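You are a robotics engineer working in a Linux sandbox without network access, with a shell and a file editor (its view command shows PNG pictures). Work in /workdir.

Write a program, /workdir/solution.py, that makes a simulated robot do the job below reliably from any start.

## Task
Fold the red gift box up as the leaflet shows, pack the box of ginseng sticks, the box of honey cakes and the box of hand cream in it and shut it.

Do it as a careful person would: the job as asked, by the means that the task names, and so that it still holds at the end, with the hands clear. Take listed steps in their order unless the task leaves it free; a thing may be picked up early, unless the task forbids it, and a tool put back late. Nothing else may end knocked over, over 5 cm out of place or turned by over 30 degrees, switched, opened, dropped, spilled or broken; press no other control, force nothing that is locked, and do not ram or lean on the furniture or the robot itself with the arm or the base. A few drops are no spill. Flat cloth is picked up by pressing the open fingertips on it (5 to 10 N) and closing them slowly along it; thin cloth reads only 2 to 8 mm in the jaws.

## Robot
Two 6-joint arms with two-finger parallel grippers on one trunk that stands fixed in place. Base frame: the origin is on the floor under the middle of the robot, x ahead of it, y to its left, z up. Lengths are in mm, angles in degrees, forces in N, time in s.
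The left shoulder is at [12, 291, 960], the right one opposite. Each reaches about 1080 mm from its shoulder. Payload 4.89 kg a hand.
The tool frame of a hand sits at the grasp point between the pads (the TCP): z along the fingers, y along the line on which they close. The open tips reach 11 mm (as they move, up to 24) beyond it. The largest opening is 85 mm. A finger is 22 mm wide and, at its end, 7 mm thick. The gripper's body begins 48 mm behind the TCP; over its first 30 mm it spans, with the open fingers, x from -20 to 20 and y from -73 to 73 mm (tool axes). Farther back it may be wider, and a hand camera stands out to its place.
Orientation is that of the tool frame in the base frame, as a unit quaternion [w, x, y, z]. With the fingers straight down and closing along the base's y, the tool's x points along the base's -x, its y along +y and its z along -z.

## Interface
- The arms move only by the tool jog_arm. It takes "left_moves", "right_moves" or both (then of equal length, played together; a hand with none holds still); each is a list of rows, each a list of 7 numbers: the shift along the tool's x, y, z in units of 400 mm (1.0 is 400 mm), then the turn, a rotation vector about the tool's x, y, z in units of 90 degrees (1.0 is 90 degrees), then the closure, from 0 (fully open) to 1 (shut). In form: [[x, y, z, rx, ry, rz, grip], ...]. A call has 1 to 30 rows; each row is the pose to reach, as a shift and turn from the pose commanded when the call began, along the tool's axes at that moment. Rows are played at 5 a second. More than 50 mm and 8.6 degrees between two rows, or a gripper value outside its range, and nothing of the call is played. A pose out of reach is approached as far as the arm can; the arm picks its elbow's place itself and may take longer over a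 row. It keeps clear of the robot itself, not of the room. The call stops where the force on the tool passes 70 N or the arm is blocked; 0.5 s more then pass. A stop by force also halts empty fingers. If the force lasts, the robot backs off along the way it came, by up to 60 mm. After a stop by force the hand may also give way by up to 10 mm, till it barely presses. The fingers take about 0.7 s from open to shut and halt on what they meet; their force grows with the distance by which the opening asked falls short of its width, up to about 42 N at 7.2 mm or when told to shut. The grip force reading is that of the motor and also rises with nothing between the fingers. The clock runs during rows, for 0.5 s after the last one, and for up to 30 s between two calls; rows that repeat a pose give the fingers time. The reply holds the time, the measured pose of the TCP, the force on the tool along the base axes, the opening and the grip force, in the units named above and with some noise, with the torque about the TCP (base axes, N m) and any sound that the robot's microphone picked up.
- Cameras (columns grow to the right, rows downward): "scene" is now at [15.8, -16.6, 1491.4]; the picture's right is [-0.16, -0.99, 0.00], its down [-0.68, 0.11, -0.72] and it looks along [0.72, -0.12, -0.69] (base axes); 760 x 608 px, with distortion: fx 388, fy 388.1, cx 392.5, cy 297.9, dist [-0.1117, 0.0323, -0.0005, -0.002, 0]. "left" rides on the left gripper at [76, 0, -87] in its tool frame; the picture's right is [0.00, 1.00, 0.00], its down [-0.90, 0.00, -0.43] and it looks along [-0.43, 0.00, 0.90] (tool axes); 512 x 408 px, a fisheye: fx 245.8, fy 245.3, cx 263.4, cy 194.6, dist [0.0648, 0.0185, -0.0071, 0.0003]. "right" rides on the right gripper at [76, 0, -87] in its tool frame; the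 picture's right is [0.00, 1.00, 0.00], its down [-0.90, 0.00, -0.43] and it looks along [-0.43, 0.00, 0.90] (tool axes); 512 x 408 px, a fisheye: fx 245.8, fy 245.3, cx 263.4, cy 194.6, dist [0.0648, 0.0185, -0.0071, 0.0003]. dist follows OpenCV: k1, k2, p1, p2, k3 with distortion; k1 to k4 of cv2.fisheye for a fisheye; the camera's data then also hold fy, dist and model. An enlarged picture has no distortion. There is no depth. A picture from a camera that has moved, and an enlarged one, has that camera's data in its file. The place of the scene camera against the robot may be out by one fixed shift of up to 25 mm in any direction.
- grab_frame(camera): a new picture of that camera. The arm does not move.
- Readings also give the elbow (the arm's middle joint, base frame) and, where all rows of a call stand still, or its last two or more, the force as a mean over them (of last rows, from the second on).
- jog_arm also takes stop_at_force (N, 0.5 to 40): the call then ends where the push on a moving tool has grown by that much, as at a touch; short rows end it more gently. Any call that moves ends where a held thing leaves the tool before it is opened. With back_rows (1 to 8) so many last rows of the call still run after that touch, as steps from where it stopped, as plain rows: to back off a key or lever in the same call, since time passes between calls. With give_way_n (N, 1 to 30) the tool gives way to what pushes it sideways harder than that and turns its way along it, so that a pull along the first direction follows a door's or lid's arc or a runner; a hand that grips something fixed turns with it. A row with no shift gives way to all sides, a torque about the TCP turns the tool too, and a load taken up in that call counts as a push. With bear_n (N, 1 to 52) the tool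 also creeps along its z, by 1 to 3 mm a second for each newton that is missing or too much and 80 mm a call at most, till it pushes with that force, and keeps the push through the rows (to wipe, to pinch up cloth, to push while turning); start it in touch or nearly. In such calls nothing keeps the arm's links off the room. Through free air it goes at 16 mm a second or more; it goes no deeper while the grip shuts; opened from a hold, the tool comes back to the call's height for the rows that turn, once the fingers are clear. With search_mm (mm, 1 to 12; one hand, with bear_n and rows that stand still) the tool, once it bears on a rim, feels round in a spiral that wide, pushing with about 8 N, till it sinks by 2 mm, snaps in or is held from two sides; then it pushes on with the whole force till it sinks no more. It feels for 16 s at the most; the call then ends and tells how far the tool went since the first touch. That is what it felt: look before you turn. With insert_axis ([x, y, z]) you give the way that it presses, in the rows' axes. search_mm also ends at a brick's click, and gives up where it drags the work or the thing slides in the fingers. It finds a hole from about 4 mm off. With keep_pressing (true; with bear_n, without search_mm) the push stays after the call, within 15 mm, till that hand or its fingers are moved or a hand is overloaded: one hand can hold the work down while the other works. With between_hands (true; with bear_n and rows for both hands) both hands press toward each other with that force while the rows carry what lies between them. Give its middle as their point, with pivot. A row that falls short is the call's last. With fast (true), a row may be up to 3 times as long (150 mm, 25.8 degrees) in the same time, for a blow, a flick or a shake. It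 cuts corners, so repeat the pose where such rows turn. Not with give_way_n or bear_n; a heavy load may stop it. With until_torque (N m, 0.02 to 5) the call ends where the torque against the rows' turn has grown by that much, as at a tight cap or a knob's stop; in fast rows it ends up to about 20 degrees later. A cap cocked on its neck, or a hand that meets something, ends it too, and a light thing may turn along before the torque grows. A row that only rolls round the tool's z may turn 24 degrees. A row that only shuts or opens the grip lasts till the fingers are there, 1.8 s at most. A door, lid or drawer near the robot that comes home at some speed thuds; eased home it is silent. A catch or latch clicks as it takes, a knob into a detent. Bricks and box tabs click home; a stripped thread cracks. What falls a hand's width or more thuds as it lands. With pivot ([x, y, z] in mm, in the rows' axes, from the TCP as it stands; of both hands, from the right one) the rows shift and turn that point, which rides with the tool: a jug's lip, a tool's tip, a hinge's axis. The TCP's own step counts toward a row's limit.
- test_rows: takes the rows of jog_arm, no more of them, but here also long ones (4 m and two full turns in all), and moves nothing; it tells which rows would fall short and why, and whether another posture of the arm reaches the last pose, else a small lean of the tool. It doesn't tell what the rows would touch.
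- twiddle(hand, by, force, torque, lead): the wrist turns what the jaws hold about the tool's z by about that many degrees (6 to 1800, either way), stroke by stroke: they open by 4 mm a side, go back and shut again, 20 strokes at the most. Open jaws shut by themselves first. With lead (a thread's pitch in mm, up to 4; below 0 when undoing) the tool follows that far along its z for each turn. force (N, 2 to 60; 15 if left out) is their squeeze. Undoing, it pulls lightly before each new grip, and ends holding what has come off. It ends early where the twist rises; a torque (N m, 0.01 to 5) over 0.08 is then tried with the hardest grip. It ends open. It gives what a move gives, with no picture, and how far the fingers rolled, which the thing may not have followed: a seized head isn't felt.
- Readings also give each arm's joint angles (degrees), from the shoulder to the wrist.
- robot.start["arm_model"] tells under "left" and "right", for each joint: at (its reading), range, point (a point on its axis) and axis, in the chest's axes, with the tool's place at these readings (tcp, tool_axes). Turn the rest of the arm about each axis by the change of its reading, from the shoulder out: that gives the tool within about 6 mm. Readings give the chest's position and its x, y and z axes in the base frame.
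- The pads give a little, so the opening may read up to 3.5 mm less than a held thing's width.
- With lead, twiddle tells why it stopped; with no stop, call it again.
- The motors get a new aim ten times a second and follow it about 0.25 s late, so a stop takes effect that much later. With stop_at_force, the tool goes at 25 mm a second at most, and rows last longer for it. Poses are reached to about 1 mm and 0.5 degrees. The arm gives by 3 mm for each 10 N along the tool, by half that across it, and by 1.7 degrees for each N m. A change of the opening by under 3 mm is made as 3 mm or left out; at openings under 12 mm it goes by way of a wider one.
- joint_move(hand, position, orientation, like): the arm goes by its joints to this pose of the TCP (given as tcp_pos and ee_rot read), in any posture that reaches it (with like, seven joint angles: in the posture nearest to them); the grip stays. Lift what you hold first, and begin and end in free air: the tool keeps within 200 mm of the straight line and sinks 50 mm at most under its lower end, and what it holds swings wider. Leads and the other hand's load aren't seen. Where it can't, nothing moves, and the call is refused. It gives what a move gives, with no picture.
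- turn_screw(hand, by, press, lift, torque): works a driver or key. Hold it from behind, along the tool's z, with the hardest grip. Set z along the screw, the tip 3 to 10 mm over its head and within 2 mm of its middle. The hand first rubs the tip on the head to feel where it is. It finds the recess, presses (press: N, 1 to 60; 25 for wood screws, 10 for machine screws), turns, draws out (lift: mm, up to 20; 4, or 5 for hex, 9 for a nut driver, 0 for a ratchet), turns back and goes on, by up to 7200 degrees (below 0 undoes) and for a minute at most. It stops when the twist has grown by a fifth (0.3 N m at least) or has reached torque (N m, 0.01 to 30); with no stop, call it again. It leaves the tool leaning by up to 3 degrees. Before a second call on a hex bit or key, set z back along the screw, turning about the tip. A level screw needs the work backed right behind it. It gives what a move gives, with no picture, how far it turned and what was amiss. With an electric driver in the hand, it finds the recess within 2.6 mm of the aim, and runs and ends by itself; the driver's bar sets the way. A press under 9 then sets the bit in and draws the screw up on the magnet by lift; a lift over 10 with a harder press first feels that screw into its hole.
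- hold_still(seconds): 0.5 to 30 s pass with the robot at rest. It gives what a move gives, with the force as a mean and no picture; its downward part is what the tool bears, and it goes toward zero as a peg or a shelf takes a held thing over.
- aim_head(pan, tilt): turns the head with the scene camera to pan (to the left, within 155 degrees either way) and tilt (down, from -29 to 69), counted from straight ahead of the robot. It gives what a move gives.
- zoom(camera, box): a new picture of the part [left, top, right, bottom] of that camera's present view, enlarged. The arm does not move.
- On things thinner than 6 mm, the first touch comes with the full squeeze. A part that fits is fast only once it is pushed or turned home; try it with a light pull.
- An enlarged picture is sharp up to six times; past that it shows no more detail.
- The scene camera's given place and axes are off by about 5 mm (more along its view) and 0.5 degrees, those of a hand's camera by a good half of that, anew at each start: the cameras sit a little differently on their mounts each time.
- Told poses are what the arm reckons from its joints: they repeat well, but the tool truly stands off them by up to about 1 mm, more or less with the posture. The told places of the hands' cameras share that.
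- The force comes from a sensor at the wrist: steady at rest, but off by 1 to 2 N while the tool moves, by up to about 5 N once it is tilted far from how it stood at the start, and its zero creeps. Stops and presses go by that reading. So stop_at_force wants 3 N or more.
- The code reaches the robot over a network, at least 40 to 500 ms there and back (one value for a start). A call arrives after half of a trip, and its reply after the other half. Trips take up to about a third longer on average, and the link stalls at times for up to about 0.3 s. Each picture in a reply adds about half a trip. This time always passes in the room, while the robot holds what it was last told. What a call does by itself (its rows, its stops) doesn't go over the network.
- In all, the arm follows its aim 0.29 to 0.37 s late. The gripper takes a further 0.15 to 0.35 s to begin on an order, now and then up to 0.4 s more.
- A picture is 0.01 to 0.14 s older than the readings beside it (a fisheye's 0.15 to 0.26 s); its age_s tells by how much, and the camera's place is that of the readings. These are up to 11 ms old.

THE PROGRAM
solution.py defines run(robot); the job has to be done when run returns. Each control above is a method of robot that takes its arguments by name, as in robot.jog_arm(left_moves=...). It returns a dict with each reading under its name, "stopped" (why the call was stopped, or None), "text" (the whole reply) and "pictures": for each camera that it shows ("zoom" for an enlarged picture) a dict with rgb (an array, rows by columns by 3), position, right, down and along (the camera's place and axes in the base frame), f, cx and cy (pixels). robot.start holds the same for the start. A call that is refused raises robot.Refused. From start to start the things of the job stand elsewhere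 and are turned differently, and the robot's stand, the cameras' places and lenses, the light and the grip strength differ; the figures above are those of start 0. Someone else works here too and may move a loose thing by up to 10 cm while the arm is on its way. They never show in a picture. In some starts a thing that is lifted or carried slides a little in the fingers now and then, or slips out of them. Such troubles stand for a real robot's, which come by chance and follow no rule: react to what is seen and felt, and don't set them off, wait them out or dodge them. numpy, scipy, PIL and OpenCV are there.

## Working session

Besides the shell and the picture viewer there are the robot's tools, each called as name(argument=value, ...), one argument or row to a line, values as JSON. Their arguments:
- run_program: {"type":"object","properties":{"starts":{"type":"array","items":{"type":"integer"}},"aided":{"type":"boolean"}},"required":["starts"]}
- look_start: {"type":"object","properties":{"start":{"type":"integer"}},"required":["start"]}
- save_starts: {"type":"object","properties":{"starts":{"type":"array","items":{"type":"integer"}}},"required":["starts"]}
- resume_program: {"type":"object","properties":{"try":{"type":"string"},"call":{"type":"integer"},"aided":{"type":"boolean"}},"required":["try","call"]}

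Start 0 reads:
time_s: 0.0
left_tcp_pos: [552.6, 92.9, 1058.2]
left_ee_rot: [0.0, 0.0, 1.0, 0.0]
left_contact_force: [0.0, 0.0, 0.0]
left_moment: [0.0, 0.0, 0.0]
left_finger_gap: 85.2
left_gripper_force: 0.1
left_joint angles: [20.5, 12.4, 0.0, 88.6, 101.0, 90.0, 20.5]
left_elbow: [143.1, 382.0, 1374.8]
right_tcp_pos: [633.9, -396.2, 964.1]
right_ee_rot: [0.0, 0.0, 1.0, 0.0]
right_contact_force: [0.0, 0.0, 0.0]
right_moment: [0.0, 0.0, 0.0]
right_finger_gap: 85.2
right_gripper_force: 0.1
right_joint angles: [-11.1, 14.1, 0.0, 101.0, 115.1, 90.0, -11.1]
right_elbow: [163.0, -432.9, 1372.0]
chest position: [0.1, 0.1, 960.1]
chest axes: [[1.0, 0.0, 0.0], [0.0, 1.0, 0.0], [0.0, 0.0, 1.0]]
head pan, tilt: [-9.3, 43.5]
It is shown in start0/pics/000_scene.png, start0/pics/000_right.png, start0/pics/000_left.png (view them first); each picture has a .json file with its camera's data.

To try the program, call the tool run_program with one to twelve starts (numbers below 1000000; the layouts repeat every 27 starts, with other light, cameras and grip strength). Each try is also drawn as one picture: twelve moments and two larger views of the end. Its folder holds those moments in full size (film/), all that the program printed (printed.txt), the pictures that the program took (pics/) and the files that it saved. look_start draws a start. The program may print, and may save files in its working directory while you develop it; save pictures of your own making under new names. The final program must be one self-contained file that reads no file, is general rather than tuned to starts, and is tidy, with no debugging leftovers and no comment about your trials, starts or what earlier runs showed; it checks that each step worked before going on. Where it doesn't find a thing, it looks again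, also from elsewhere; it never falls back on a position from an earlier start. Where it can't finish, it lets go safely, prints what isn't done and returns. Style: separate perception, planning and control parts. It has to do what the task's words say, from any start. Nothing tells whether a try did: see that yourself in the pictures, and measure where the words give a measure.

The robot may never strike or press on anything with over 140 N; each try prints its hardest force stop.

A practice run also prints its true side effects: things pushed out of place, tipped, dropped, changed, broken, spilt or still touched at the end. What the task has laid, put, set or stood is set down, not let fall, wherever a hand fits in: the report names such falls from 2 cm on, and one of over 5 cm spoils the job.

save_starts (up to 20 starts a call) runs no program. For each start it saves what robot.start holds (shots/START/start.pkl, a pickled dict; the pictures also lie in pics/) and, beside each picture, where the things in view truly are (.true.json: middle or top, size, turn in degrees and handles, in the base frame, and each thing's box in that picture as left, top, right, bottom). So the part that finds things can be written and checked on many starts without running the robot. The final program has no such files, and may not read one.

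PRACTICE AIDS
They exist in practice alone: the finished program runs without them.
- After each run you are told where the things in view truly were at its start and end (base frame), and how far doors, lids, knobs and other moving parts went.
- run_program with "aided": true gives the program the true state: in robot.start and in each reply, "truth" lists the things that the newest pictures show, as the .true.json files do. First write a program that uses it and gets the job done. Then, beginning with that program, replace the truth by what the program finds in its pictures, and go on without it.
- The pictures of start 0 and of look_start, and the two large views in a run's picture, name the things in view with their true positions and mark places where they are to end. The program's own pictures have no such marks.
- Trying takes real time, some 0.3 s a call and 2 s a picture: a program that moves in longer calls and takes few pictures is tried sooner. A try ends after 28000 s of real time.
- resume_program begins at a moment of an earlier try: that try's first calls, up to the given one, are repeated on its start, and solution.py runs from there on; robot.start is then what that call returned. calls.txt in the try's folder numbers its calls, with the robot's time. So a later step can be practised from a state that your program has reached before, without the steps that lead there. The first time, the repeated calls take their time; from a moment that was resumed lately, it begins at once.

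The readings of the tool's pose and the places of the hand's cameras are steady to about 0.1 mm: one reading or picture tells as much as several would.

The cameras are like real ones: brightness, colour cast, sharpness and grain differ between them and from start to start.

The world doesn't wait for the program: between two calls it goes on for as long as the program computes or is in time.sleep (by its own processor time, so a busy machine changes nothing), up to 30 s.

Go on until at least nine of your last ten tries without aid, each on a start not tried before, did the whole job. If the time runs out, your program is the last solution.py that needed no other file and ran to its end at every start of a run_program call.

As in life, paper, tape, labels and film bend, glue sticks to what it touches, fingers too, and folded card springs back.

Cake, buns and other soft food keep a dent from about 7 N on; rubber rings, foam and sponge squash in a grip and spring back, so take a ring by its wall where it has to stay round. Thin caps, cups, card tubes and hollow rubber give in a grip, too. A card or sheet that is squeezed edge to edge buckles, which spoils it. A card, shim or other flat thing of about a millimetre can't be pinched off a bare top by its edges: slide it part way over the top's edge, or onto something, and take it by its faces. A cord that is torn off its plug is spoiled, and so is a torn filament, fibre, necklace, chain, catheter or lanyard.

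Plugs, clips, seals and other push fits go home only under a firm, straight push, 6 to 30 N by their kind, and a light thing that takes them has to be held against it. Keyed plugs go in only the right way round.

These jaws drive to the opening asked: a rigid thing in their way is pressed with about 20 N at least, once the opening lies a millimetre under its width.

```bash
cd /workdir; ls -laR . | head -50; cat start0/pics/*.json; nproc; free -g; python3 -V
```

```text
.:
total 16
drwxr-xr-x  4 agent agent 4096 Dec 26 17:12 .
drwxr-xr-x 22 root  root  4096 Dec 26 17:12 ..
drwxr-xr-x  2 agent agent 4096 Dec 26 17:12 pics
drwxr-xr-x  3 agent agent 4096 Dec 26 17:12 start0

./pics:
total 8
drwxr-xr-x 2 agent agent 4096 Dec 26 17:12 .
drwxr-xr-x 4 agent agent 4096 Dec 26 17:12 ..

./start0:
total 12
drwxr-xr-x 3 agent agent 4096 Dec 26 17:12 .
drwxr-xr-x 4 agent agent 4096 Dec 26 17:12 ..
drwxr-xr-x 2 agent agent 4096 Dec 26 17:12 pics

./start0/pics:
total 1324
drwxr-xr-x 2 agent agent   4096 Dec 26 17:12 .
drwxr-xr-x 3 agent agent   4096 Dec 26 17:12 ..
-rw-r--r-- 1 agent agent    265 Jan  1  1970 000_left.json
-rw-r--r-- 1 agent agent 332086 Jan  1  1970 000_left.png
-rw-r--r-- 1 agent agent    272 Jan  1  1970 000_right.json
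-rw-r--r-- 1 agent agent 343181 Jan  1  1970 000_right.png
-rw-r--r-- 1 agent agent    274 Jan  1  1970 000_scene.json
-rw-r--r-- 1 agent agent 652791 Jan  1  1970 000_scene.png
{"position": [476.5, 93.1, 1145.6], "right": [-0.0, 1.0, -0.0011], "down": [0.903, 0.0006, 0.4296], "along": [0.4296, -0.0011, -0.903], "f": 245.8, "cx": 263.4, "cy": 194.6, "fy": 245.3, "dist": [0.0648, 0.0185, -0.0071, 0.0003], "model": "fisheye", "age_s": 0.231}{"position": [558.0, -396.0, 1050.9], "right": [-0.0002, 1.0, -0.0007], "down": [0.9027, 0.0005, 0.4304], "along": [0.4304, -0.0006, -0.9027], "f": 245.8, "cx": 263.4, "cy": 194.6, "fy": 245.3, "dist": [0.0648, 0.0185, -0.0071, 0.0003], "model": "fisheye", "age_s": 0.237}{"position": [15.8, -16.6, 1491.4], "right": [-0.1616, -0.9869, 0.0], "down": [-0.6799, 0.1113, -0.7248], "along": [0.7153, -0.1171, -0.689], "f": 388.0, "cx": 392.5, "cy": 297.9, "fy": 388.1, "dist": [-0.1117, 0.0323, -0.0005, -0.002, 0], "model": "radial", "age_s": 0.045}2
               total        used        free      shared  buff/cache   available
Mem:               3           0           3           0           0           3
Swap:              0           0           0
Python 3.13.15
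```

View /workdir/start0/pics/000_scene.png

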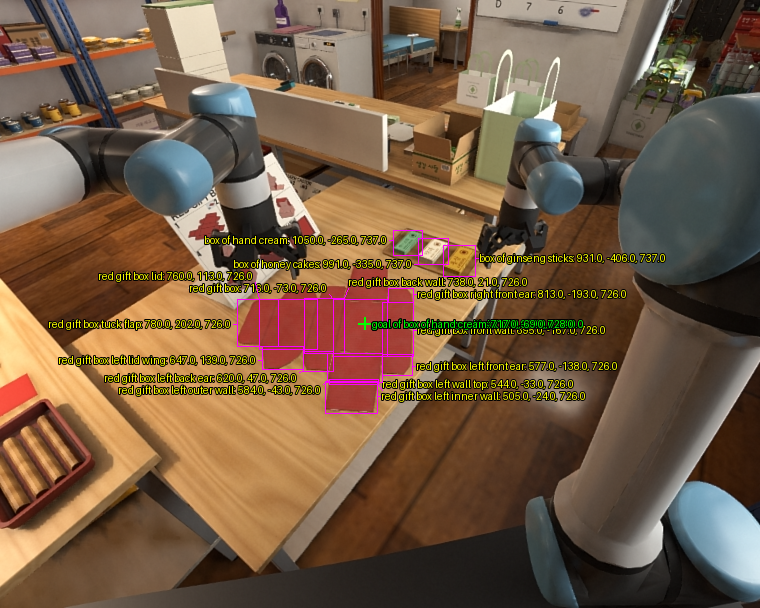

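View /workdir/start0/pics/000_left.png

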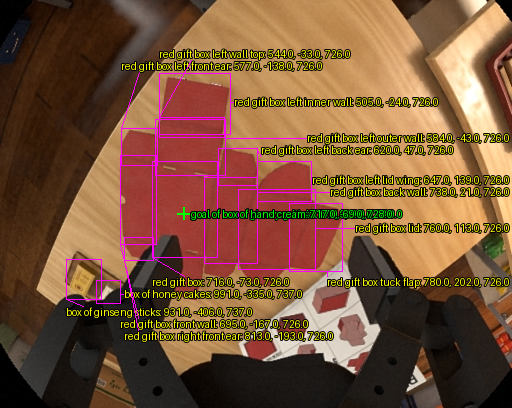

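View /workdir/start0/pics/000_right.png

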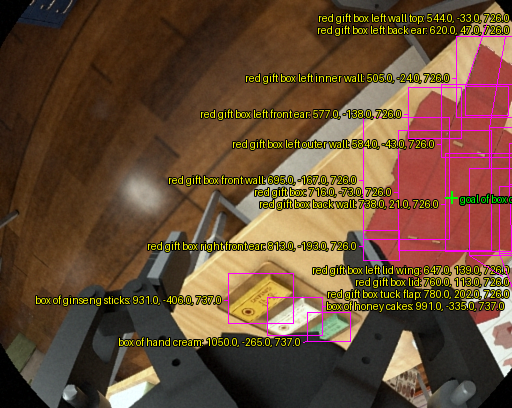

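save_starts(
  starts=[0,1,2,3,4,5,6,7,8,9,10,11,12,13,14,15,16,17,18,19],
)

```text
shots/0: start.pkl, pics/000_scene.true.json, pics/000_right.true.json, pics/000_left.true.json
shots/1: start.pkl, pics/000_scene.true.json, pics/000_right.true.json, pics/000_left.true.json
shots/2: start.pkl, pics/000_scene.true.json, pics/000_right.true.json, pics/000_left.true.json
shots/3: start.pkl, pics/000_scene.true.json, pics/000_right.true.json, pics/000_left.true.json
shots/4: start.pkl, pics/000_scene.true.json, pics/000_right.true.json, pics/000_left.true.json
shots/5: start.pkl, pics/000_scene.true.json, pics/000_right.true.json, pics/000_left.true.json
shots/6: start.pkl, pics/000_scene.true.json, pics/000_right.true.json, pics/000_left.true.json
shots/7: start.pkl, pics/000_scene.true.json, pics/000_right.true.json, pics/000_left.true.json
shots/8: start.pkl, pics/000_scene.true.json, pics/000_right.true.json, pics/000_left.true.json
shots/9: start.pkl, pics/000_scene.true.json, pics/000_right.true.json, pics/000_left.true.json
shots/10: start.pkl, pics/000_scene.true.json, pics/000_right.true.json, pics/000_left.true.json
shots/11: start.pkl, pics/000_scene.true.json, pics/000_right.true.json, pics/000_left.true.json
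shots/12: start.pkl, pics/000_scene.true.json, pics/000_right.true.json, pics/000_left.true.json
shots/13: start.pkl, pics/000_scene.true.json, pics/000_right.true.json, pics/000_left.true.json
shots/14: start.pkl, pics/000_scene.true.json, pics/000_right.true.json, pics/000_left.true.json
shots/15: start.pkl, pics/000_scene.true.json, pics/000_right.true.json, pics/000_left.true.json
shots/16: start.pkl, pics/000_scene.true.json, pics/000_right.true.json, pics/000_left.true.json
shots/17: start.pkl, pics/000_scene.true.json, pics/000_right.true.json, pics/000_left.true.json
shots/18: start.pkl, pics/000_scene.true.json, pics/000_right.true.json, pics/000_left.true.json
shots/19: start.pkl, pics/000_scene.true.json, pics/000_right.true.json, pics/000_left.true.json
```

save_starts(
  starts=[20,21,22,23,24,25,26],
)

```text
shots/20: start.pkl, pics/000_scene.true.json, pics/000_right.true.json, pics/000_left.true.json
shots/21: start.pkl, pics/000_scene.true.json, pics/000_right.true.json, pics/000_left.true.json
shots/22: start.pkl, pics/000_scene.true.json, pics/000_right.true.json, pics/000_left.true.json
shots/23: start.pkl, pics/000_scene.true.json, pics/000_right.true.json, pics/000_left.true.json
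shots/24: start.pkl, pics/000_scene.true.json, pics/000_right.true.json, pics/000_left.true.json
shots/25: start.pkl, pics/000_scene.true.json, pics/000_right.true.json, pics/000_left.true.json
shots/26: start.pkl, pics/000_scene.true.json, pics/000_right.true.json, pics/000_left.true.json
```

```bash
cd /workdir; ls shots/0 shots/0/pics; cat shots/0/pics/000_scene.true.json; python3 -c "
import pickle
d=pickle.load(open('shots/0/start.pkl','rb'))
for k,v in d.items():
    if k=='pictures':
        for c,p in v.items(): print(c,{a:(b if a!='rgb' else b.shape) for a,b in p.items()})
    else: print(k,':',v)
"; pip list 2>/dev/null
```

```text
shots/0:
pics
start.pkl

shots/0/pics:
000_left.json
000_left.png
000_left.true.json
000_right.json
000_right.png
000_right.true.json
000_scene.json
000_scene.png
000_scene.true.json
{"time_s": 0.0, "things": [{"name": "red gift box", "centre": [716.0, -73.0, 726.0], "size": [196.0, 118.0, 3.0], "yaw": -13.0, "tilt": 0, "foot_top_z": [725.0, 728.0], "box": [333, 299, 387, 356]}, {"name": "box of ginseng sticks", "centre": [931.0, -406.0, 737.0], "size": [125.0, 54.0, 17.0], "yaw": -40.0, "tilt": 0, "foot_top_z": [729.0, 746.0], "box": [443, 245, 475, 276]}, {"name": "red gift box inside", "top": [717.0, -69.0, 728.0], "size": [152.0, 91.0], "yaw": -13.0}, {"name": "box of honey cakes", "centre": [991.0, -335.0, 737.0], "size": [110.0, 52.0, 17.0], "yaw": -40.0, "tilt": 0, "foot_top_z": [729.0, 746.0], "box": [418, 238, 448, 264]}, {"name": "box of hand cream", "centre": [1050.0, -265.0, 737.0], "size": [120.0, 42.0, 17.0], "yaw": -40.0, "tilt": 0, "foot_top_z": [729.0, 746.0], "box": [393, 230, 422, 255]}, {"name": "red gift box front wall", "centre": [695.0, -167.0, 726.0], "moves": "turns", "axis": [-0.97, 0.23, 0.0], "pivot": [703.0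, -131.0, 726.0], "now": 0.0, "shut_open": [90.0, 0.0], "box": [382, 302, 413, 356]}, {"name": "red gift box left back ear", "centre": [620.0, 47.0, 726.0], "handles": [[599.0, 48.0, 726.0]], "moves": "turns", "axis": [0.23, 0.97, 0.0], "pivot": [646.0, 43.0, 726.0], "now": 0.0, "shut_open": [90.0, 0.0], "box": [303, 351, 333, 371]}, {"name": "red gift box left lid wing", "centre": [647.0, 139.0, 726.0], "handles": [[621.0, 156.0, 726.0]], "moves": "turns", "axis": [0.23, 0.97, 0.0], "pivot": [674.0, 131.0, 726.0], "now": 0.0, "shut_open": [90.0, 0.0], "box": [262, 346, 303, 369]}, {"name": "red gift box left front ear", "centre": [577.0, -138.0, 726.0], "handles": [[558.0, -130.0, 726.0]], "moves": "turns", "axis": [0.23, 0.97, 0.0], "pivot": [602.0, -147.0, 726.0], "now": -0.0, "shut_open": [90.0, 0.0], "box": [382, 354, 412, 375]}, {"name": "red gift box left wall top", "centre": [544.0, -33.0, 726.0], "moves": "turns", "axis": [0.23, 0.97, 0.0], "pivot": [548.0, -34.0, 726.0], "now": 0.0, "shut_open": [90.0, 0.0], "box": [329, 379, 378, 384]}, {"name": "red gift box left inner wall", "centre": [505.0, -24.0, 726.0], "handles": [[476.0, -18.0, 726.0]], "moves": "turns", "axis": [0.23, 0.97, 0.0], "pivot": [541.0, -33.0, 726.0], "now": 0.0, "shut_open": [90.0, 0.0], "box": [325, 381, 377, 413]}, {"name": "red gift box left outer wall", "centre": [584.0, -43.0, 726.0], "moves": "turns", "axis": [0.23, 0.97, 0.0], "pivot": [621.0, -51.0, 726.0], "now": -0.0, "shut_open": [90.0, 0.0], "box": [327, 353, 382, 382]}, {"name": "red gift box right front ear", "centre": [813.0, -193.0, 726.0], "handles": [[834.0, -194.0, 726.0]], "moves": "turns", "axis": [-0.23, -0.97, 0.0], "pivot": [787.0, -189.0, 726.0], "now": -0.0, "shut_open": [90.0, 0.0], "box": [388, 288, 413, 302]}, {"name":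 "red gift box back wall", "centre": [738.0, 21.0, 726.0], "moves": "turns", "axis": [0.97, -0.23, 0.0], "pivot": [730.0, -16.0, 726.0], "now": -0.0, "shut_open": [90.0, 0.0], "box": [304, 298, 344, 353]}, {"name": "red gift box lid", "centre": [760.0, 113.0, 726.0], "moves": "turns", "axis": [0.97, -0.23, 0.0], "pivot": [747.0, 57.0, 726.0], "now": -0.0, "shut_open": [90.0, 0.0], "box": [259, 299, 317, 349]}, {"name": "red gift box tuck flap", "centre": [780.0, 202.0, 726.0], "handles": [[786.0, 228.0, 726.0]], "moves": "turns", "axis": [0.97, -0.23, 0.0], "pivot": [772.0, 169.0, 726.0], "now": -0.0, "shut_open": [90.0, 0.0], "box": [237, 299, 278, 346]}]}stopped : None
text : time_s: 0.0
left_tcp_pos: [552.6, 92.9, 1058.2]
left_ee_rot: [0.0, 0.0, 1.0, 0.0]
left_contact_force: [0.0, 0.0, 0.0]
left_moment: [0.0, 0.0, 0.0]
left_finger_gap: 85.2
left_gripper_force: 0.1
left_joint angles: [20.5, 12.4, 0.0, 88.6, 101.0, 90.0, 20.5]
left_elbow: [143.1, 382.0, 1374.8]
right_tcp_pos: [633.9, -396.2, 964.1]
right_ee_rot: [0.0, 0.0, 1.0, 0.0]
right_contact_force: [0.0, 0.0, 0.0]
right_moment: [0.0, 0.0, 0.0]
right_finger_gap: 85.2
right_gripper_force: 0.1
right_joint angles: [-11.1, 14.1, 0.0, 101.0, 115.1, 90.0, -11.1]
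right_elbow: [163.0, -432.9, 1372.0]
chest position: [0.1, 0.1, 960.1]
chest axes: [[1.0, 0.0, 0.0], [0.0, 1.0, 0.0], [0.0, 0.0, 1.0]]
head pan, tilt: [-9.3, 43.5]
time_s : 0.0
left_tcp_pos : [552.6, 92.9, 1058.2]
left_ee_rot : [0.0, 0.0, 1.0, 0.0]
left_contact_force : [0.0, 0.0, 0.0]
left_moment : [0.0, 0.0, 0.0]
left_finger_gap : 85.2
left_gripper_force : 0.1
left_joint angles : [20.5, 12.4, 0.0, 88.6, 101.0, 90.0, 20.5]
left_elbow : [143.1, 382.0, 1374.8]
right_tcp_pos : [633.9, -396.2, 964.1]
right_ee_rot : [0.0, 0.0, 1.0, 0.0]
right_contact_force : [0.0, 0.0, 0.0]
right_moment : [0.0, 0.0, 0.0]
right_finger_gap : 85.2
right_gripper_force : 0.1
right_joint angles : [-11.1, 14.1, 0.0, 101.0, 115.1, 90.0, -11.1]
right_elbow : [163.0, -432.9, 1372.0]
chest position : [0.1, 0.1, 960.1]
chest axes : [[1.0, 0.0, 0.0], [0.0, 1.0, 0.0], [0.0, 0.0, 1.0]]
head pan, tilt : [-9.3, 43.5]
scene {'position': array([  15.8,  -16.6, 1491.4]), 'right': array([-0.1616, -0.9869,  0.    ]), 'down': array([-0.6799,  0.1113, -0.7248]), 'along': array([ 0.7153, -0.1171, -0.689 ]), 'f': 388.0, 'cx': 392.5, 'cy': 297.9, 'fy': 388.1, 'dist': array([-0.1117,  0.0323, -0.0005, -0.002 ,  0.    ]), 'model': 'radial', 'age_s': 0.045, 'rgb': (608, 760, 3)}
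right {'position': array([ 558. , -396. , 1050.9]), 'right': array([-2.e-04,  1.e+00, -7.e-04]), 'down': array([9.027e-01, 5.000e-04, 4.304e-01]), 'along': array([ 4.304e-01, -6.000e-04, -9.027e-01]), 'f': 245.8, 'cx': 263.4, 'cy': 194.6, 'fy': 245.3, 'dist': array([ 0.0648,  0.0185, -0.0071,  0.0003]), 'model': 'fisheye', 'age_s': 0.237, 'rgb': (408, 512, 3)}
left {'position': array([ 476.5,   93.1, 1145.6]), 'right': array([-0.    ,  1.    , -0.0011]), 'down': array([9.030e-01, 6.000e-04, 4.296e-01]), 'along': array([ 0.4296, -0.0011, -0.903 ]), 'f': 245.8, 'cx': 263.4, 'cy': 194.6, 'fy': 245.3, 'dist': array([ 0.0648,  0.0185, -0.0071,  0.0003]), 'model': 'fisheye', 'age_s': 0.231, 'rgb': (408, 512, 3)}
arm_model : {'left': {'at': [20.48, 12.38, 0.0, 88.63, 101.0, 89.98, 20.5], 'range': [[-170.0, 170.0], [-95.0, 112.0], [0.0, 0.0], [2.0, 164.0], [-66.0, 273.0], [-170.0, 170.0], [-175.0, 175.0]], 'point': [[60.0, 420.0, 0.0], [11.7, 290.7, 0.0], [11.7, 290.7, 0.0], [142.9, 381.5, 415.1], [503.4, 246.9, 340.3], [458.9, 127.9, 340.3], [552.6, 92.9, 240.3]], 'axis': [[0.0, 0.0, -1.0], [0.3499, 0.9368, 0.0], [0.0, 0.0, 0.0], [0.3499, 0.9368, 0.0], [-0.3499, -0.9368, 0.0], [0.9368, -0.3499, -0.0001], [0.0002, 0.0003, 1.0]], 'slides': [False, False, False, False, False, False, False], 'tcp': [552.6, 92.9, 98.2], 'tool_axes': [[-1.0, -0.0003, 0.0002], [-0.0003, 1.0, -0.0003], [-0.0002, -0.0003, -1.0]]}, 'right': {'at': [-11.11, 14.08, 0.0, 101.02, 115.13, 90.0, -11.13], 'range': [[-170.0, 170.0], [-95.0, 112.0], [0.0, 0.0], [2.0, 164.0], [-66.0, 273.0], [-170.0, 170.0], [-175.0, 175.0]], 'point': [[60.0, -420.0, 0.0], [86.6, -284.6, 0.0], [86.6, -284.6, 0.0], [162.8, -433.1, 412.2], [511.2, -501.5, 245.9], [535.6, -376.9, 245.9], [633.8, -396.1, 146.0]], 'axis': [[0.0, 0.0, 1.0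], [0.1927, 0.9813, 0.0], [0.0, 0.0, 0.0], [0.1927, 0.9813, 0.0], [-0.1927, -0.9813, 0.0], [-0.9813, 0.1927, -0.0004], [0.0004, -0.0001, -1.0]], 'slides': [False, False, False, False, False, False, False], 'tcp': [633.9, -396.1, 3.9], 'tool_axes': [[-1.0, -0.0003, -0.0004], [-0.0003, 1.0, -0.0001], [0.0004, -0.0001, -1.0]]}}
```

View /workdir/shots/0/pics/000_scene.png

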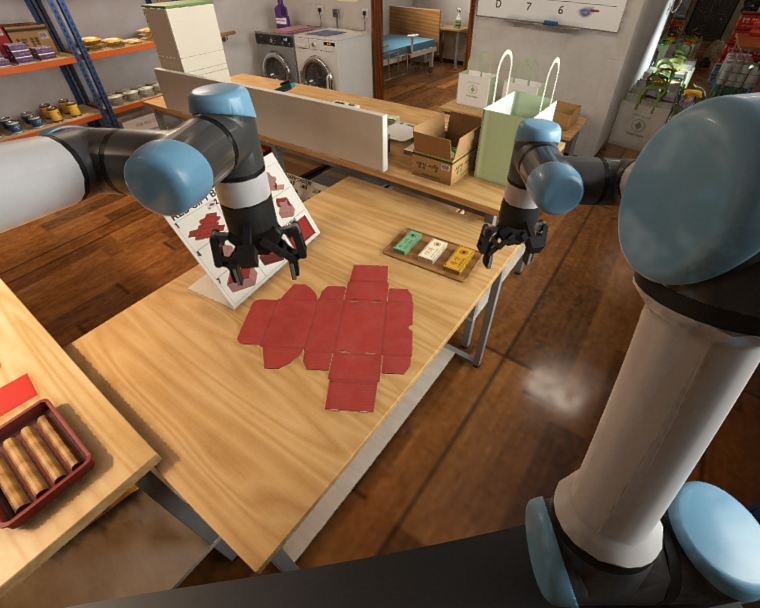

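```bash
cd /workdir; mkdir -p tmp; cat > tmp/mont.py <<'E'
import json,pickle,numpy as np
from PIL import Image,ImageDraw
for k in range(3):
    M=Image.new('RGB',(3*600,3*480))
    for j in range(9):
        s=k*9+j
        im=Image.open(f'shots/{s}/pics/000_scene.png').resize((600,480))
        ImageDraw.Draw(im).text((5,5),str(s),fill=(0,255,0),font_size=30)
        M.paste(im,((j%3)*600,(j//3)*480))
    M.save(f'tmp/m{k}.jpg',quality=88)
for s in range(27):
    T={}
    for c in ['scene','left','right']:
        for t in json.load(open(f'shots/{s}/pics/000_{c}.true.json'))['things']: T[t['name']]=t
    d=pickle.load(open(f'shots/{s}/start.pkl','rb'))
    b=T.get('red gift box')
    print(s,b and (b['centre'],b['size'],b['yaw']), 'lid',T.get('red gift box lid',{}).get('centre'), d['chest position'],d['head pan, tilt'])
    for n,t in T.items():
        if not n.startswith('red gift box'): print('      ',n,t.get('centre'),t.get('size'),t.get('yaw'))
E
python3 tmp/mont.py
```

```text
0 ([716.0, -73.0, 726.0], [196.0, 118.0, 3.0], -13.0) lid [760.0, 113.0, 726.0] [0.1, 0.1, 960.1] [-9.3, 43.5]
       box of ginseng sticks [931.0, -406.0, 737.0] [125.0, 54.0, 17.0] -40.0
       box of honey cakes [991.0, -335.0, 737.0] [110.0, 52.0, 17.0] -40.0
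       box of hand cream [1050.0, -265.0, 737.0] [120.0, 42.0, 17.0] -40.0
1 ([694.0, -106.0, 726.0], [196.0, 118.0, 3.0], -43.0) lid [824.0, 34.0, 726.0] [0.1, 0.0, 960.1] [-10.2, 43.7]
       box of ginseng sticks [931.0, -428.0, 737.0] [125.0, 54.0, 17.0] -40.0
       box of honey cakes [990.0, -358.0, 737.0] [110.0, 52.0, 17.0] -40.0
       box of hand cream [1049.0, -287.0, 737.0] [120.0, 42.0, 17.0] -40.0
       gift box leaflet [975.0, 254.0, 858.0] [420.0, 193.0, 265.0] -50.0
2 ([718.0, -179.0, 726.0], [196.0, 118.0, 3.0], -15.0) lid [767.0, 6.0, 726.0] [0.2, 0.1, 960.1] [-6.7, 37.5]
       box of ginseng sticks [954.0, -453.0, 737.0] [125.0, 54.0, 17.0] -36.0
       box of honey cakes [1008.0, -378.0, 737.0] [110.0, 52.0, 17.0] -36.0
       box of hand cream [1062.0, -304.0, 737.0] [120.0, 42.0, 17.0] -36.0
3 ([642.0, -115.0, 726.0], [196.0, 118.0, 3.0], -50.0) lid None [-0.0, 0.1, 960.0] [-9.2, 45.5]
       box of ginseng sticks [903.0, -438.0, 737.0] [125.0, 54.0, 17.0] -51.0
       box of honey cakes [974.0, -380.0, 737.0] [110.0, 52.0, 17.0] -51.0
       box of hand cream [1045.0, -321.0, 737.0] [120.0, 42.0, 17.0] -51.0
4 ([730.0, -154.0, 726.0], [196.0, 118.0, 3.0], -49.0) lid None [-0.1, -0.0, 960.0] [-30.4, 36.1]
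       box of ginseng sticks [932.0, -472.0, 737.0] [125.0, 54.0, 17.0] -43.0
       box of honey cakes [994.0, -404.0, 737.0] [110.0, 52.0, 17.0] -43.0
       box of hand cream [1057.0, -336.0, 737.0] [120.0, 42.0, 17.0] -43.0
5 ([680.0, -145.0, 726.0], [196.0, 118.0, 3.0], -20.0) lid [745.0, 36.0, 726.0] [-0.2, -0.1, 960.1] [-7.1, 44.6]
       box of ginseng sticks [966.0, -414.0, 737.0] [125.0, 54.0, 17.0] -29.0
       box of honey cakes [1010.0, -333.0, 737.0] [110.0, 52.0, 17.0] -29.0
       box of hand cream [1054.0, -252.0, 737.0] [120.0, 42.0, 17.0] -29.0
6 ([663.0, -153.0, 726.0], [196.0, 118.0, 3.0], -33.0) lid [769.0, 7.0, 726.0] [-0.1, 0.1, 960.0] [-8.3, 45.4]
       box of ginseng sticks [944.0, -423.0, 737.0] [125.0, 54.0, 17.0] -29.0
       box of honey cakes [988.0, -343.0, 737.0] [110.0, 52.0, 17.0] -29.0
       box of hand cream [1032.0, -262.0, 737.0] [120.0, 42.0, 17.0] -29.0
7 ([693.0, -179.0, 726.0], [196.0, 118.0, 3.0], -47.0) lid [833.0, -48.0, 726.0] [-0.0, -0.0, 960.1] [-19.0, 44.3]
       box of ginseng sticks [951.0, -442.0, 737.0] [125.0, 54.0, 17.0] -45.0
       box of honey cakes [1016.0, -377.0, 737.0] [110.0, 52.0, 17.0] -45.0
       box of hand cream [1081.0, -311.0, 737.0] [120.0, 42.0, 17.0] -45.0
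8 ([764.0, -132.0, 726.0], [196.0, 118.0, 3.0], -16.0) lid [816.0, 52.0, 726.0] [-0.1, 0.1, 960.1] [-15.4, 50.2]
       box of ginseng sticks [961.0, -430.0, 737.0] [125.0, 54.0, 17.0] -44.0
       box of honey cakes [1026.0, -364.0, 737.0] [110.0, 52.0, 17.0] -44.0
       box of hand cream [1090.0, -298.0, 737.0] [120.0, 42.0, 17.0] -44.0
9 ([746.0, -85.0, 726.0], [196.0, 118.0, 3.0], -25.0) lid [828.0, 88.0, 726.0] [-0.1, 0.1, 959.9] [-11.7, 44.0]
       box of ginseng sticks [939.0, -398.0, 737.0] [125.0, 54.0, 17.0] -55.0
       box of honey cakes [1015.0, -346.0, 737.0] [110.0, 52.0, 17.0] -55.0
       box of hand cream [1091.0, -294.0, 737.0] [120.0, 42.0, 17.0] -55.0
10 ([681.0, -91.0, 726.0], [196.0, 118.0, 3.0], -13.0) lid [722.0, 96.0, 726.0] [-0.1, 0.0, 960.0] [-14.7, 45.5]
       box of ginseng sticks [962.0, -438.0, 737.0] [125.0, 54.0, 17.0] -26.0
       box of honey cakes [1001.0, -355.0, 737.0] [110.0, 52.0, 17.0] -26.0
       box of hand cream [1041.0, -272.0, 737.0] [120.0, 42.0, 17.0] -26.0
11 ([758.0, -101.0, 726.0], [196.0, 118.0, 3.0], -20.0) lid [825.0, 79.0, 726.0] [0.0, 0.1, 960.1] [-6.3, 43.7]
       box of ginseng sticks [961.0, -424.0, 737.0] [125.0, 54.0, 17.0] -41.0
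       box of honey cakes [1022.0, -355.0, 737.0] [110.0, 52.0, 17.0] -41.0
       box of hand cream [1083.0, -286.0, 737.0] [120.0, 42.0, 17.0] -41.0
12 ([687.0, -126.0, 726.0], [196.0, 118.0, 3.0], -29.0) lid [780.0, 41.0, 726.0] [0.0, 0.1, 960.0] [-8.3, 44.9]
       box of ginseng sticks [947.0, -392.0, 737.0] [125.0, 54.0, 17.0] -37.0
       box of honey cakes [1002.0, -319.0, 737.0] [110.0, 52.0, 17.0] -37.0
       box of hand cream [1058.0, -246.0, 737.0] [120.0, 42.0, 17.0] -37.0
13 ([645.0, -133.0, 726.0], [196.0, 118.0, 3.0], -34.0) lid [753.0, 25.0, 726.0] [-0.1, 0.0, 960.1] [-9.9, 45.7]
       box of ginseng sticks [979.0, -481.0, 737.0] [125.0, 54.0, 17.0] -26.0
       box of honey cakes [1019.0, -398.0, 737.0] [110.0, 52.0, 17.0] -26.0
       box of hand cream [1059.0, -315.0, 737.0] [120.0, 42.0, 17.0] -26.0
14 ([732.0, -121.0, 726.0], [196.0, 118.0, 3.0], -28.0) lid [823.0, 48.0, 726.0] [-0.1, -0.0, 960.1] [-15.8, 45.4]
       box of ginseng sticks [971.0, -412.0, 737.0] [125.0, 54.0, 17.0] -34.0
       box of honey cakes [1022.0, -336.0, 737.0] [110.0, 52.0, 17.0] -34.0
       box of hand cream [1074.0, -260.0, 737.0] [120.0, 42.0, 17.0] -34.0
15 ([673.0, -152.0, 726.0], [196.0, 118.0, 3.0], -63.0) lid None [-0.0, -0.0, 960.1] [-17.8, 45.6]
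       box of ginseng sticks [931.0, -417.0, 737.0] [125.0, 54.0, 17.0] -58.0
       box of honey cakes [1008.0, -367.0, 737.0] [110.0, 52.0, 17.0] -58.0
       box of hand cream [1086.0, -318.0, 737.0] [120.0, 42.0, 17.0] -58.0
16 ([728.0, -38.0, 726.0], [196.0, 118.0, 3.0], -21.0) lid [797.0, 140.0, 726.0] [0.1, -0.0, 959.9] [-20.5, 42.8]
       box of ginseng sticks [951.0, -398.0, 737.0] [125.0, 54.0, 17.0] -48.0
       box of honey cakes [1020.0, -337.0, 737.0] [110.0, 52.0, 17.0] -48.0
       box of hand cream [1088.0, -275.0, 737.0] [120.0, 42.0, 17.0] -48.0
17 ([703.0, -174.0, 726.0], [196.0, 118.0, 3.0], -71.0) lid None [0.2, -0.2, 960.0] [-9.8, 43.5]
       box of ginseng sticks [950.0, -396.0, 737.0] [125.0, 54.0, 17.0] -52.0
       box of honey cakes [1023.0, -340.0, 737.0] [110.0, 52.0, 17.0] -52.0
       box of hand cream [1095.0, -283.0, 737.0] [120.0, 42.0, 17.0] -52.0
18 ([692.0, -157.0, 726.0], [196.0, 118.0, 3.0], -58.0) lid [854.0, -54.0, 726.0] [0.0, 0.1, 960.0] [-12.4, 43.2]
       box of ginseng sticks [995.0, -445.0, 737.0] [125.0, 54.0, 17.0] -33.0
       box of honey cakes [1045.0, -367.0, 737.0] [110.0, 52.0, 17.0] -33.0
       box of hand cream [1095.0, -290.0, 737.0] [120.0, 42.0, 17.0] -33.0
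19 ([688.0, -168.0, 726.0], [196.0, 118.0, 3.0], -60.0) lid [854.0, -72.0, 726.0] [-0.1, 0.1, 960.2] [-13.2, 43.7]
       box of ginseng sticks [962.0, -452.0, 737.0] [125.0, 54.0, 17.0] -43.0
       box of honey cakes [1025.0, -385.0, 737.0] [110.0, 52.0, 17.0] -43.0
       box of hand cream [1087.0, -317.0, 737.0] [120.0, 42.0, 17.0] -43.0
20 ([773.0, -127.0, 726.0], [196.0, 118.0, 3.0], -9.0) lid [803.0, 62.0, 726.0] [-0.2, 0.0, 959.9] [-14.9, 42.9]
       box of ginseng sticks [909.0, -428.0, 737.0] [125.0, 54.0, 17.0] -56.0
       box of honey cakes [985.0, -376.0, 737.0] [110.0, 52.0, 17.0] -56.0
       box of hand cream [1061.0, -324.0, 737.0] [120.0, 42.0, 17.0] -56.0
21 ([706.0, -192.0, 726.0], [196.0, 118.0, 3.0], -67.0) lid None [0.0, -0.1, 960.0] [-17.5, 43.0]
       box of ginseng sticks [951.0, -425.0, 737.0] [125.0, 54.0, 17.0] -47.0
       box of honey cakes [1019.0, -363.0, 737.0] [110.0, 52.0, 17.0] -47.0
       box of hand cream [1087.0, -300.0, 737.0] [120.0, 42.0, 17.0] -47.0
22 ([668.0, -80.0, 726.0], [196.0, 118.0, 3.0], -45.0) lid [804.0, 54.0, 726.0] [-0.1, 0.0, 960.1] [-16.2, 45.1]
       box of ginseng sticks [991.0, -467.0, 737.0] [125.0, 54.0, 17.0] -27.0
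       box of honey cakes [1033.0, -385.0, 737.0] [110.0, 52.0, 17.0] -27.0
       box of hand cream [1075.0, -304.0, 737.0] [120.0, 42.0, 17.0] -27.0
23 ([683.0, -105.0, 726.0], [196.0, 118.0, 3.0], -19.0) lid [747.0, 75.0, 726.0] [0.0, -0.1, 959.9] [-9.2, 39.6]
       box of ginseng sticks [944.0, -451.0, 737.0] [125.0, 54.0, 17.0] -34.0
       box of honey cakes [996.0, -375.0, 737.0] [110.0, 52.0, 17.0] -34.0
       box of hand cream [1048.0, -299.0, 737.0] [120.0, 42.0, 17.0] -34.0
24 ([716.0, -84.0, 726.0], [196.0, 118.0, 3.0], -20.0) lid [783.0, 96.0, 726.0] [0.1, -0.1, 960.0] [-11.9, 44.2]
       box of ginseng sticks [960.0, -410.0, 737.0] [125.0, 54.0, 17.0] -35.0
       box of honey cakes [1013.0, -334.0, 737.0] [110.0, 52.0, 17.0] -35.0
       box of hand cream [1065.0, -259.0, 737.0] [120.0, 42.0, 17.0] -35.0
25 ([665.0, -160.0, 726.0], [196.0, 118.0, 3.0], -52.0) lid [816.0, -41.0, 726.0] [0.1, -0.0, 960.1] [-9.2, 44.7]
       box of ginseng sticks [959.0, -400.0, 737.0] [125.0, 54.0, 17.0] -39.0
       box of honey cakes [1017.0, -329.0, 737.0] [110.0, 52.0, 17.0] -39.0
       box of hand cream [1075.0, -258.0, 737.0] [120.0, 42.0, 17.0] -39.0
26 ([712.0, -175.0, 726.0], [196.0, 118.0, 3.0], -56.0) lid [871.0, -68.0, 726.0] [0.1, -0.0, 960.0] [-15.1, 41.7]
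       box of ginseng sticks [933.0, -454.0, 737.0] [125.0, 54.0, 17.0] -43.0
       box of honey cakes [996.0, -387.0, 737.0] [110.0, 52.0, 17.0] -43.0
       box of hand cream [1059.0, -319.0, 737.0] [120.0, 42.0, 17.0] -43.0
```

View /workdir/tmp/m0.jpg

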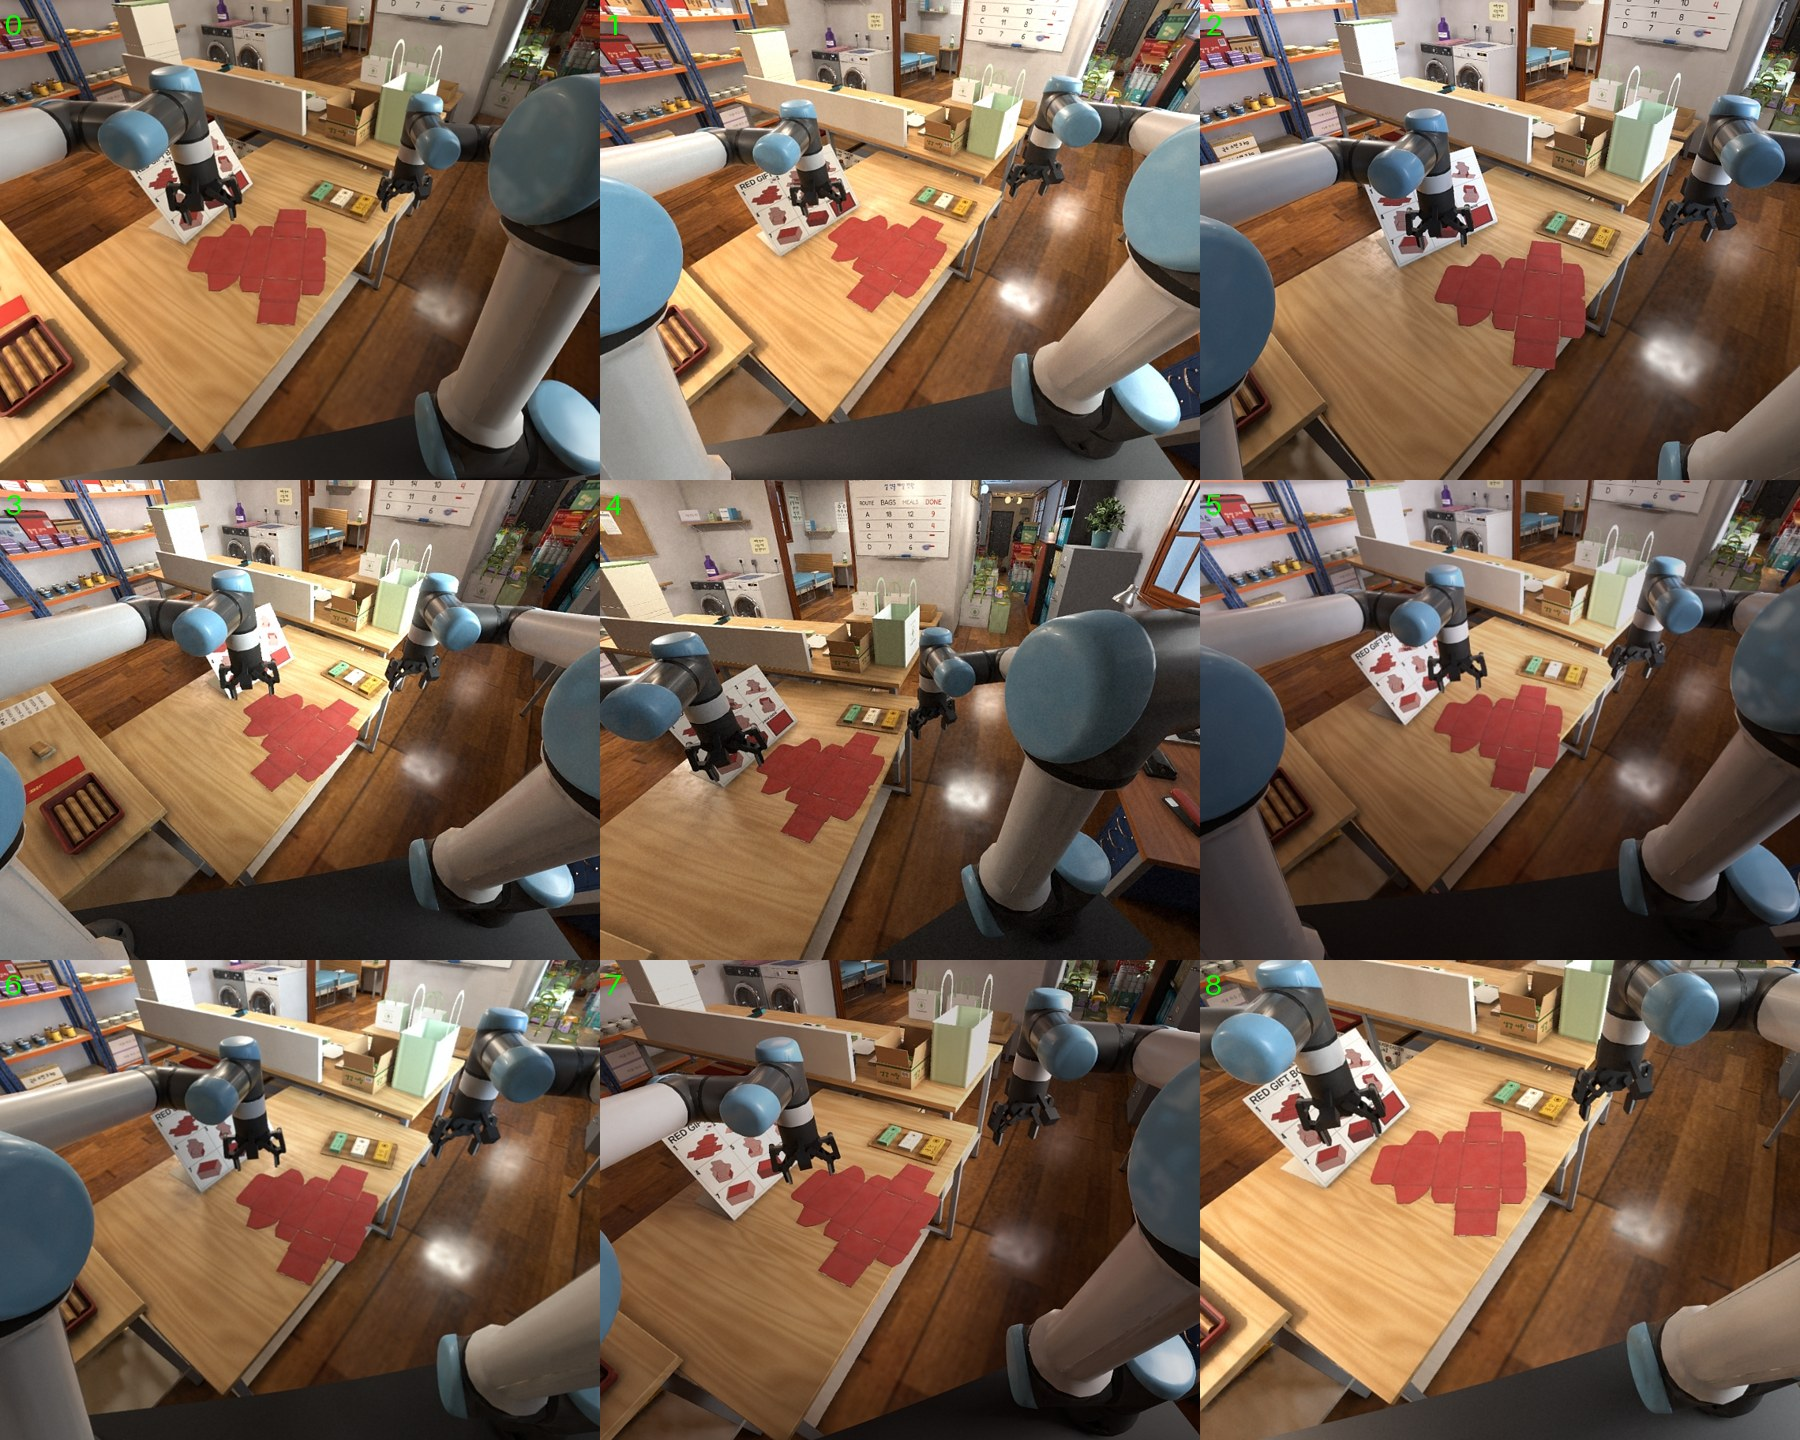

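```bash
cd /workdir; cat > solution.py <<'E'
import numpy as np, pickle
from scipy.spatial.transform import Rotation as Rot
def quat(q): return Rot.from_quat([q[1],q[2],q[3],q[0]]).as_matrix()
def rows(p0,R0,p1,R1,g):
    d=R0.T@(p1-p0); rv=Rot.from_matrix(R0.T@R1).as_rotvec(degrees=True)
    n=int(max(np.linalg.norm(d)/40,np.linalg.norm(rv)/8,1))+1
    return [list(d*k/n/400)+list(rv*k/n/90)+[g] for k in range(1,n+1)]
def run(robot):
    s=robot.start
    T={t['name']:t for t in s['truth']['things']} if isinstance(s['truth'],dict) else {t['name']:t for t in s['truth']}
    print(s['truth'])
    def go(h,p,R,g=0):
        nonlocal s
        s=robot.jog_arm(**{h+'_moves':rows(np.array(s[h+'_tcp_pos']),quat(s[h+'_ee_rot']),np.array(p,float),R,g)})
        print(s['text']); print(list(s['pictures']))
    R0=quat(s['left_ee_rot'])
    go('left',[400,450,1100],R0)
    r=robot.grab_frame(camera='scene')
    print(r['text'])
    robot.zoom(camera='scene',box=[150,140,340,310])
    robot.zoom(camera='scene',box=[220,250,440,420])
    robot.zoom(camera='scene',box=[375,215,485,295])
    c=np.array(T['red gift box']['centre']); y=T['red gift box']['yaw']
    Rz=Rot.from_euler('z',y,degrees=True).as_matrix()
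    go('left',c+Rz@[0,50,280],Rz@R0@Rot.from_euler('y',25,degrees=True).as_matrix())
    robot.grab_frame(camera='left')
    go('left',c+Rz@[-50,0,120],Rz@R0,1)
    robot.grab_frame(camera='left')
    robot.grab_frame(camera='scene')
    robot.zoom(camera='scene',box=[280,200,440,380])
E
```

```text
(no output)
```

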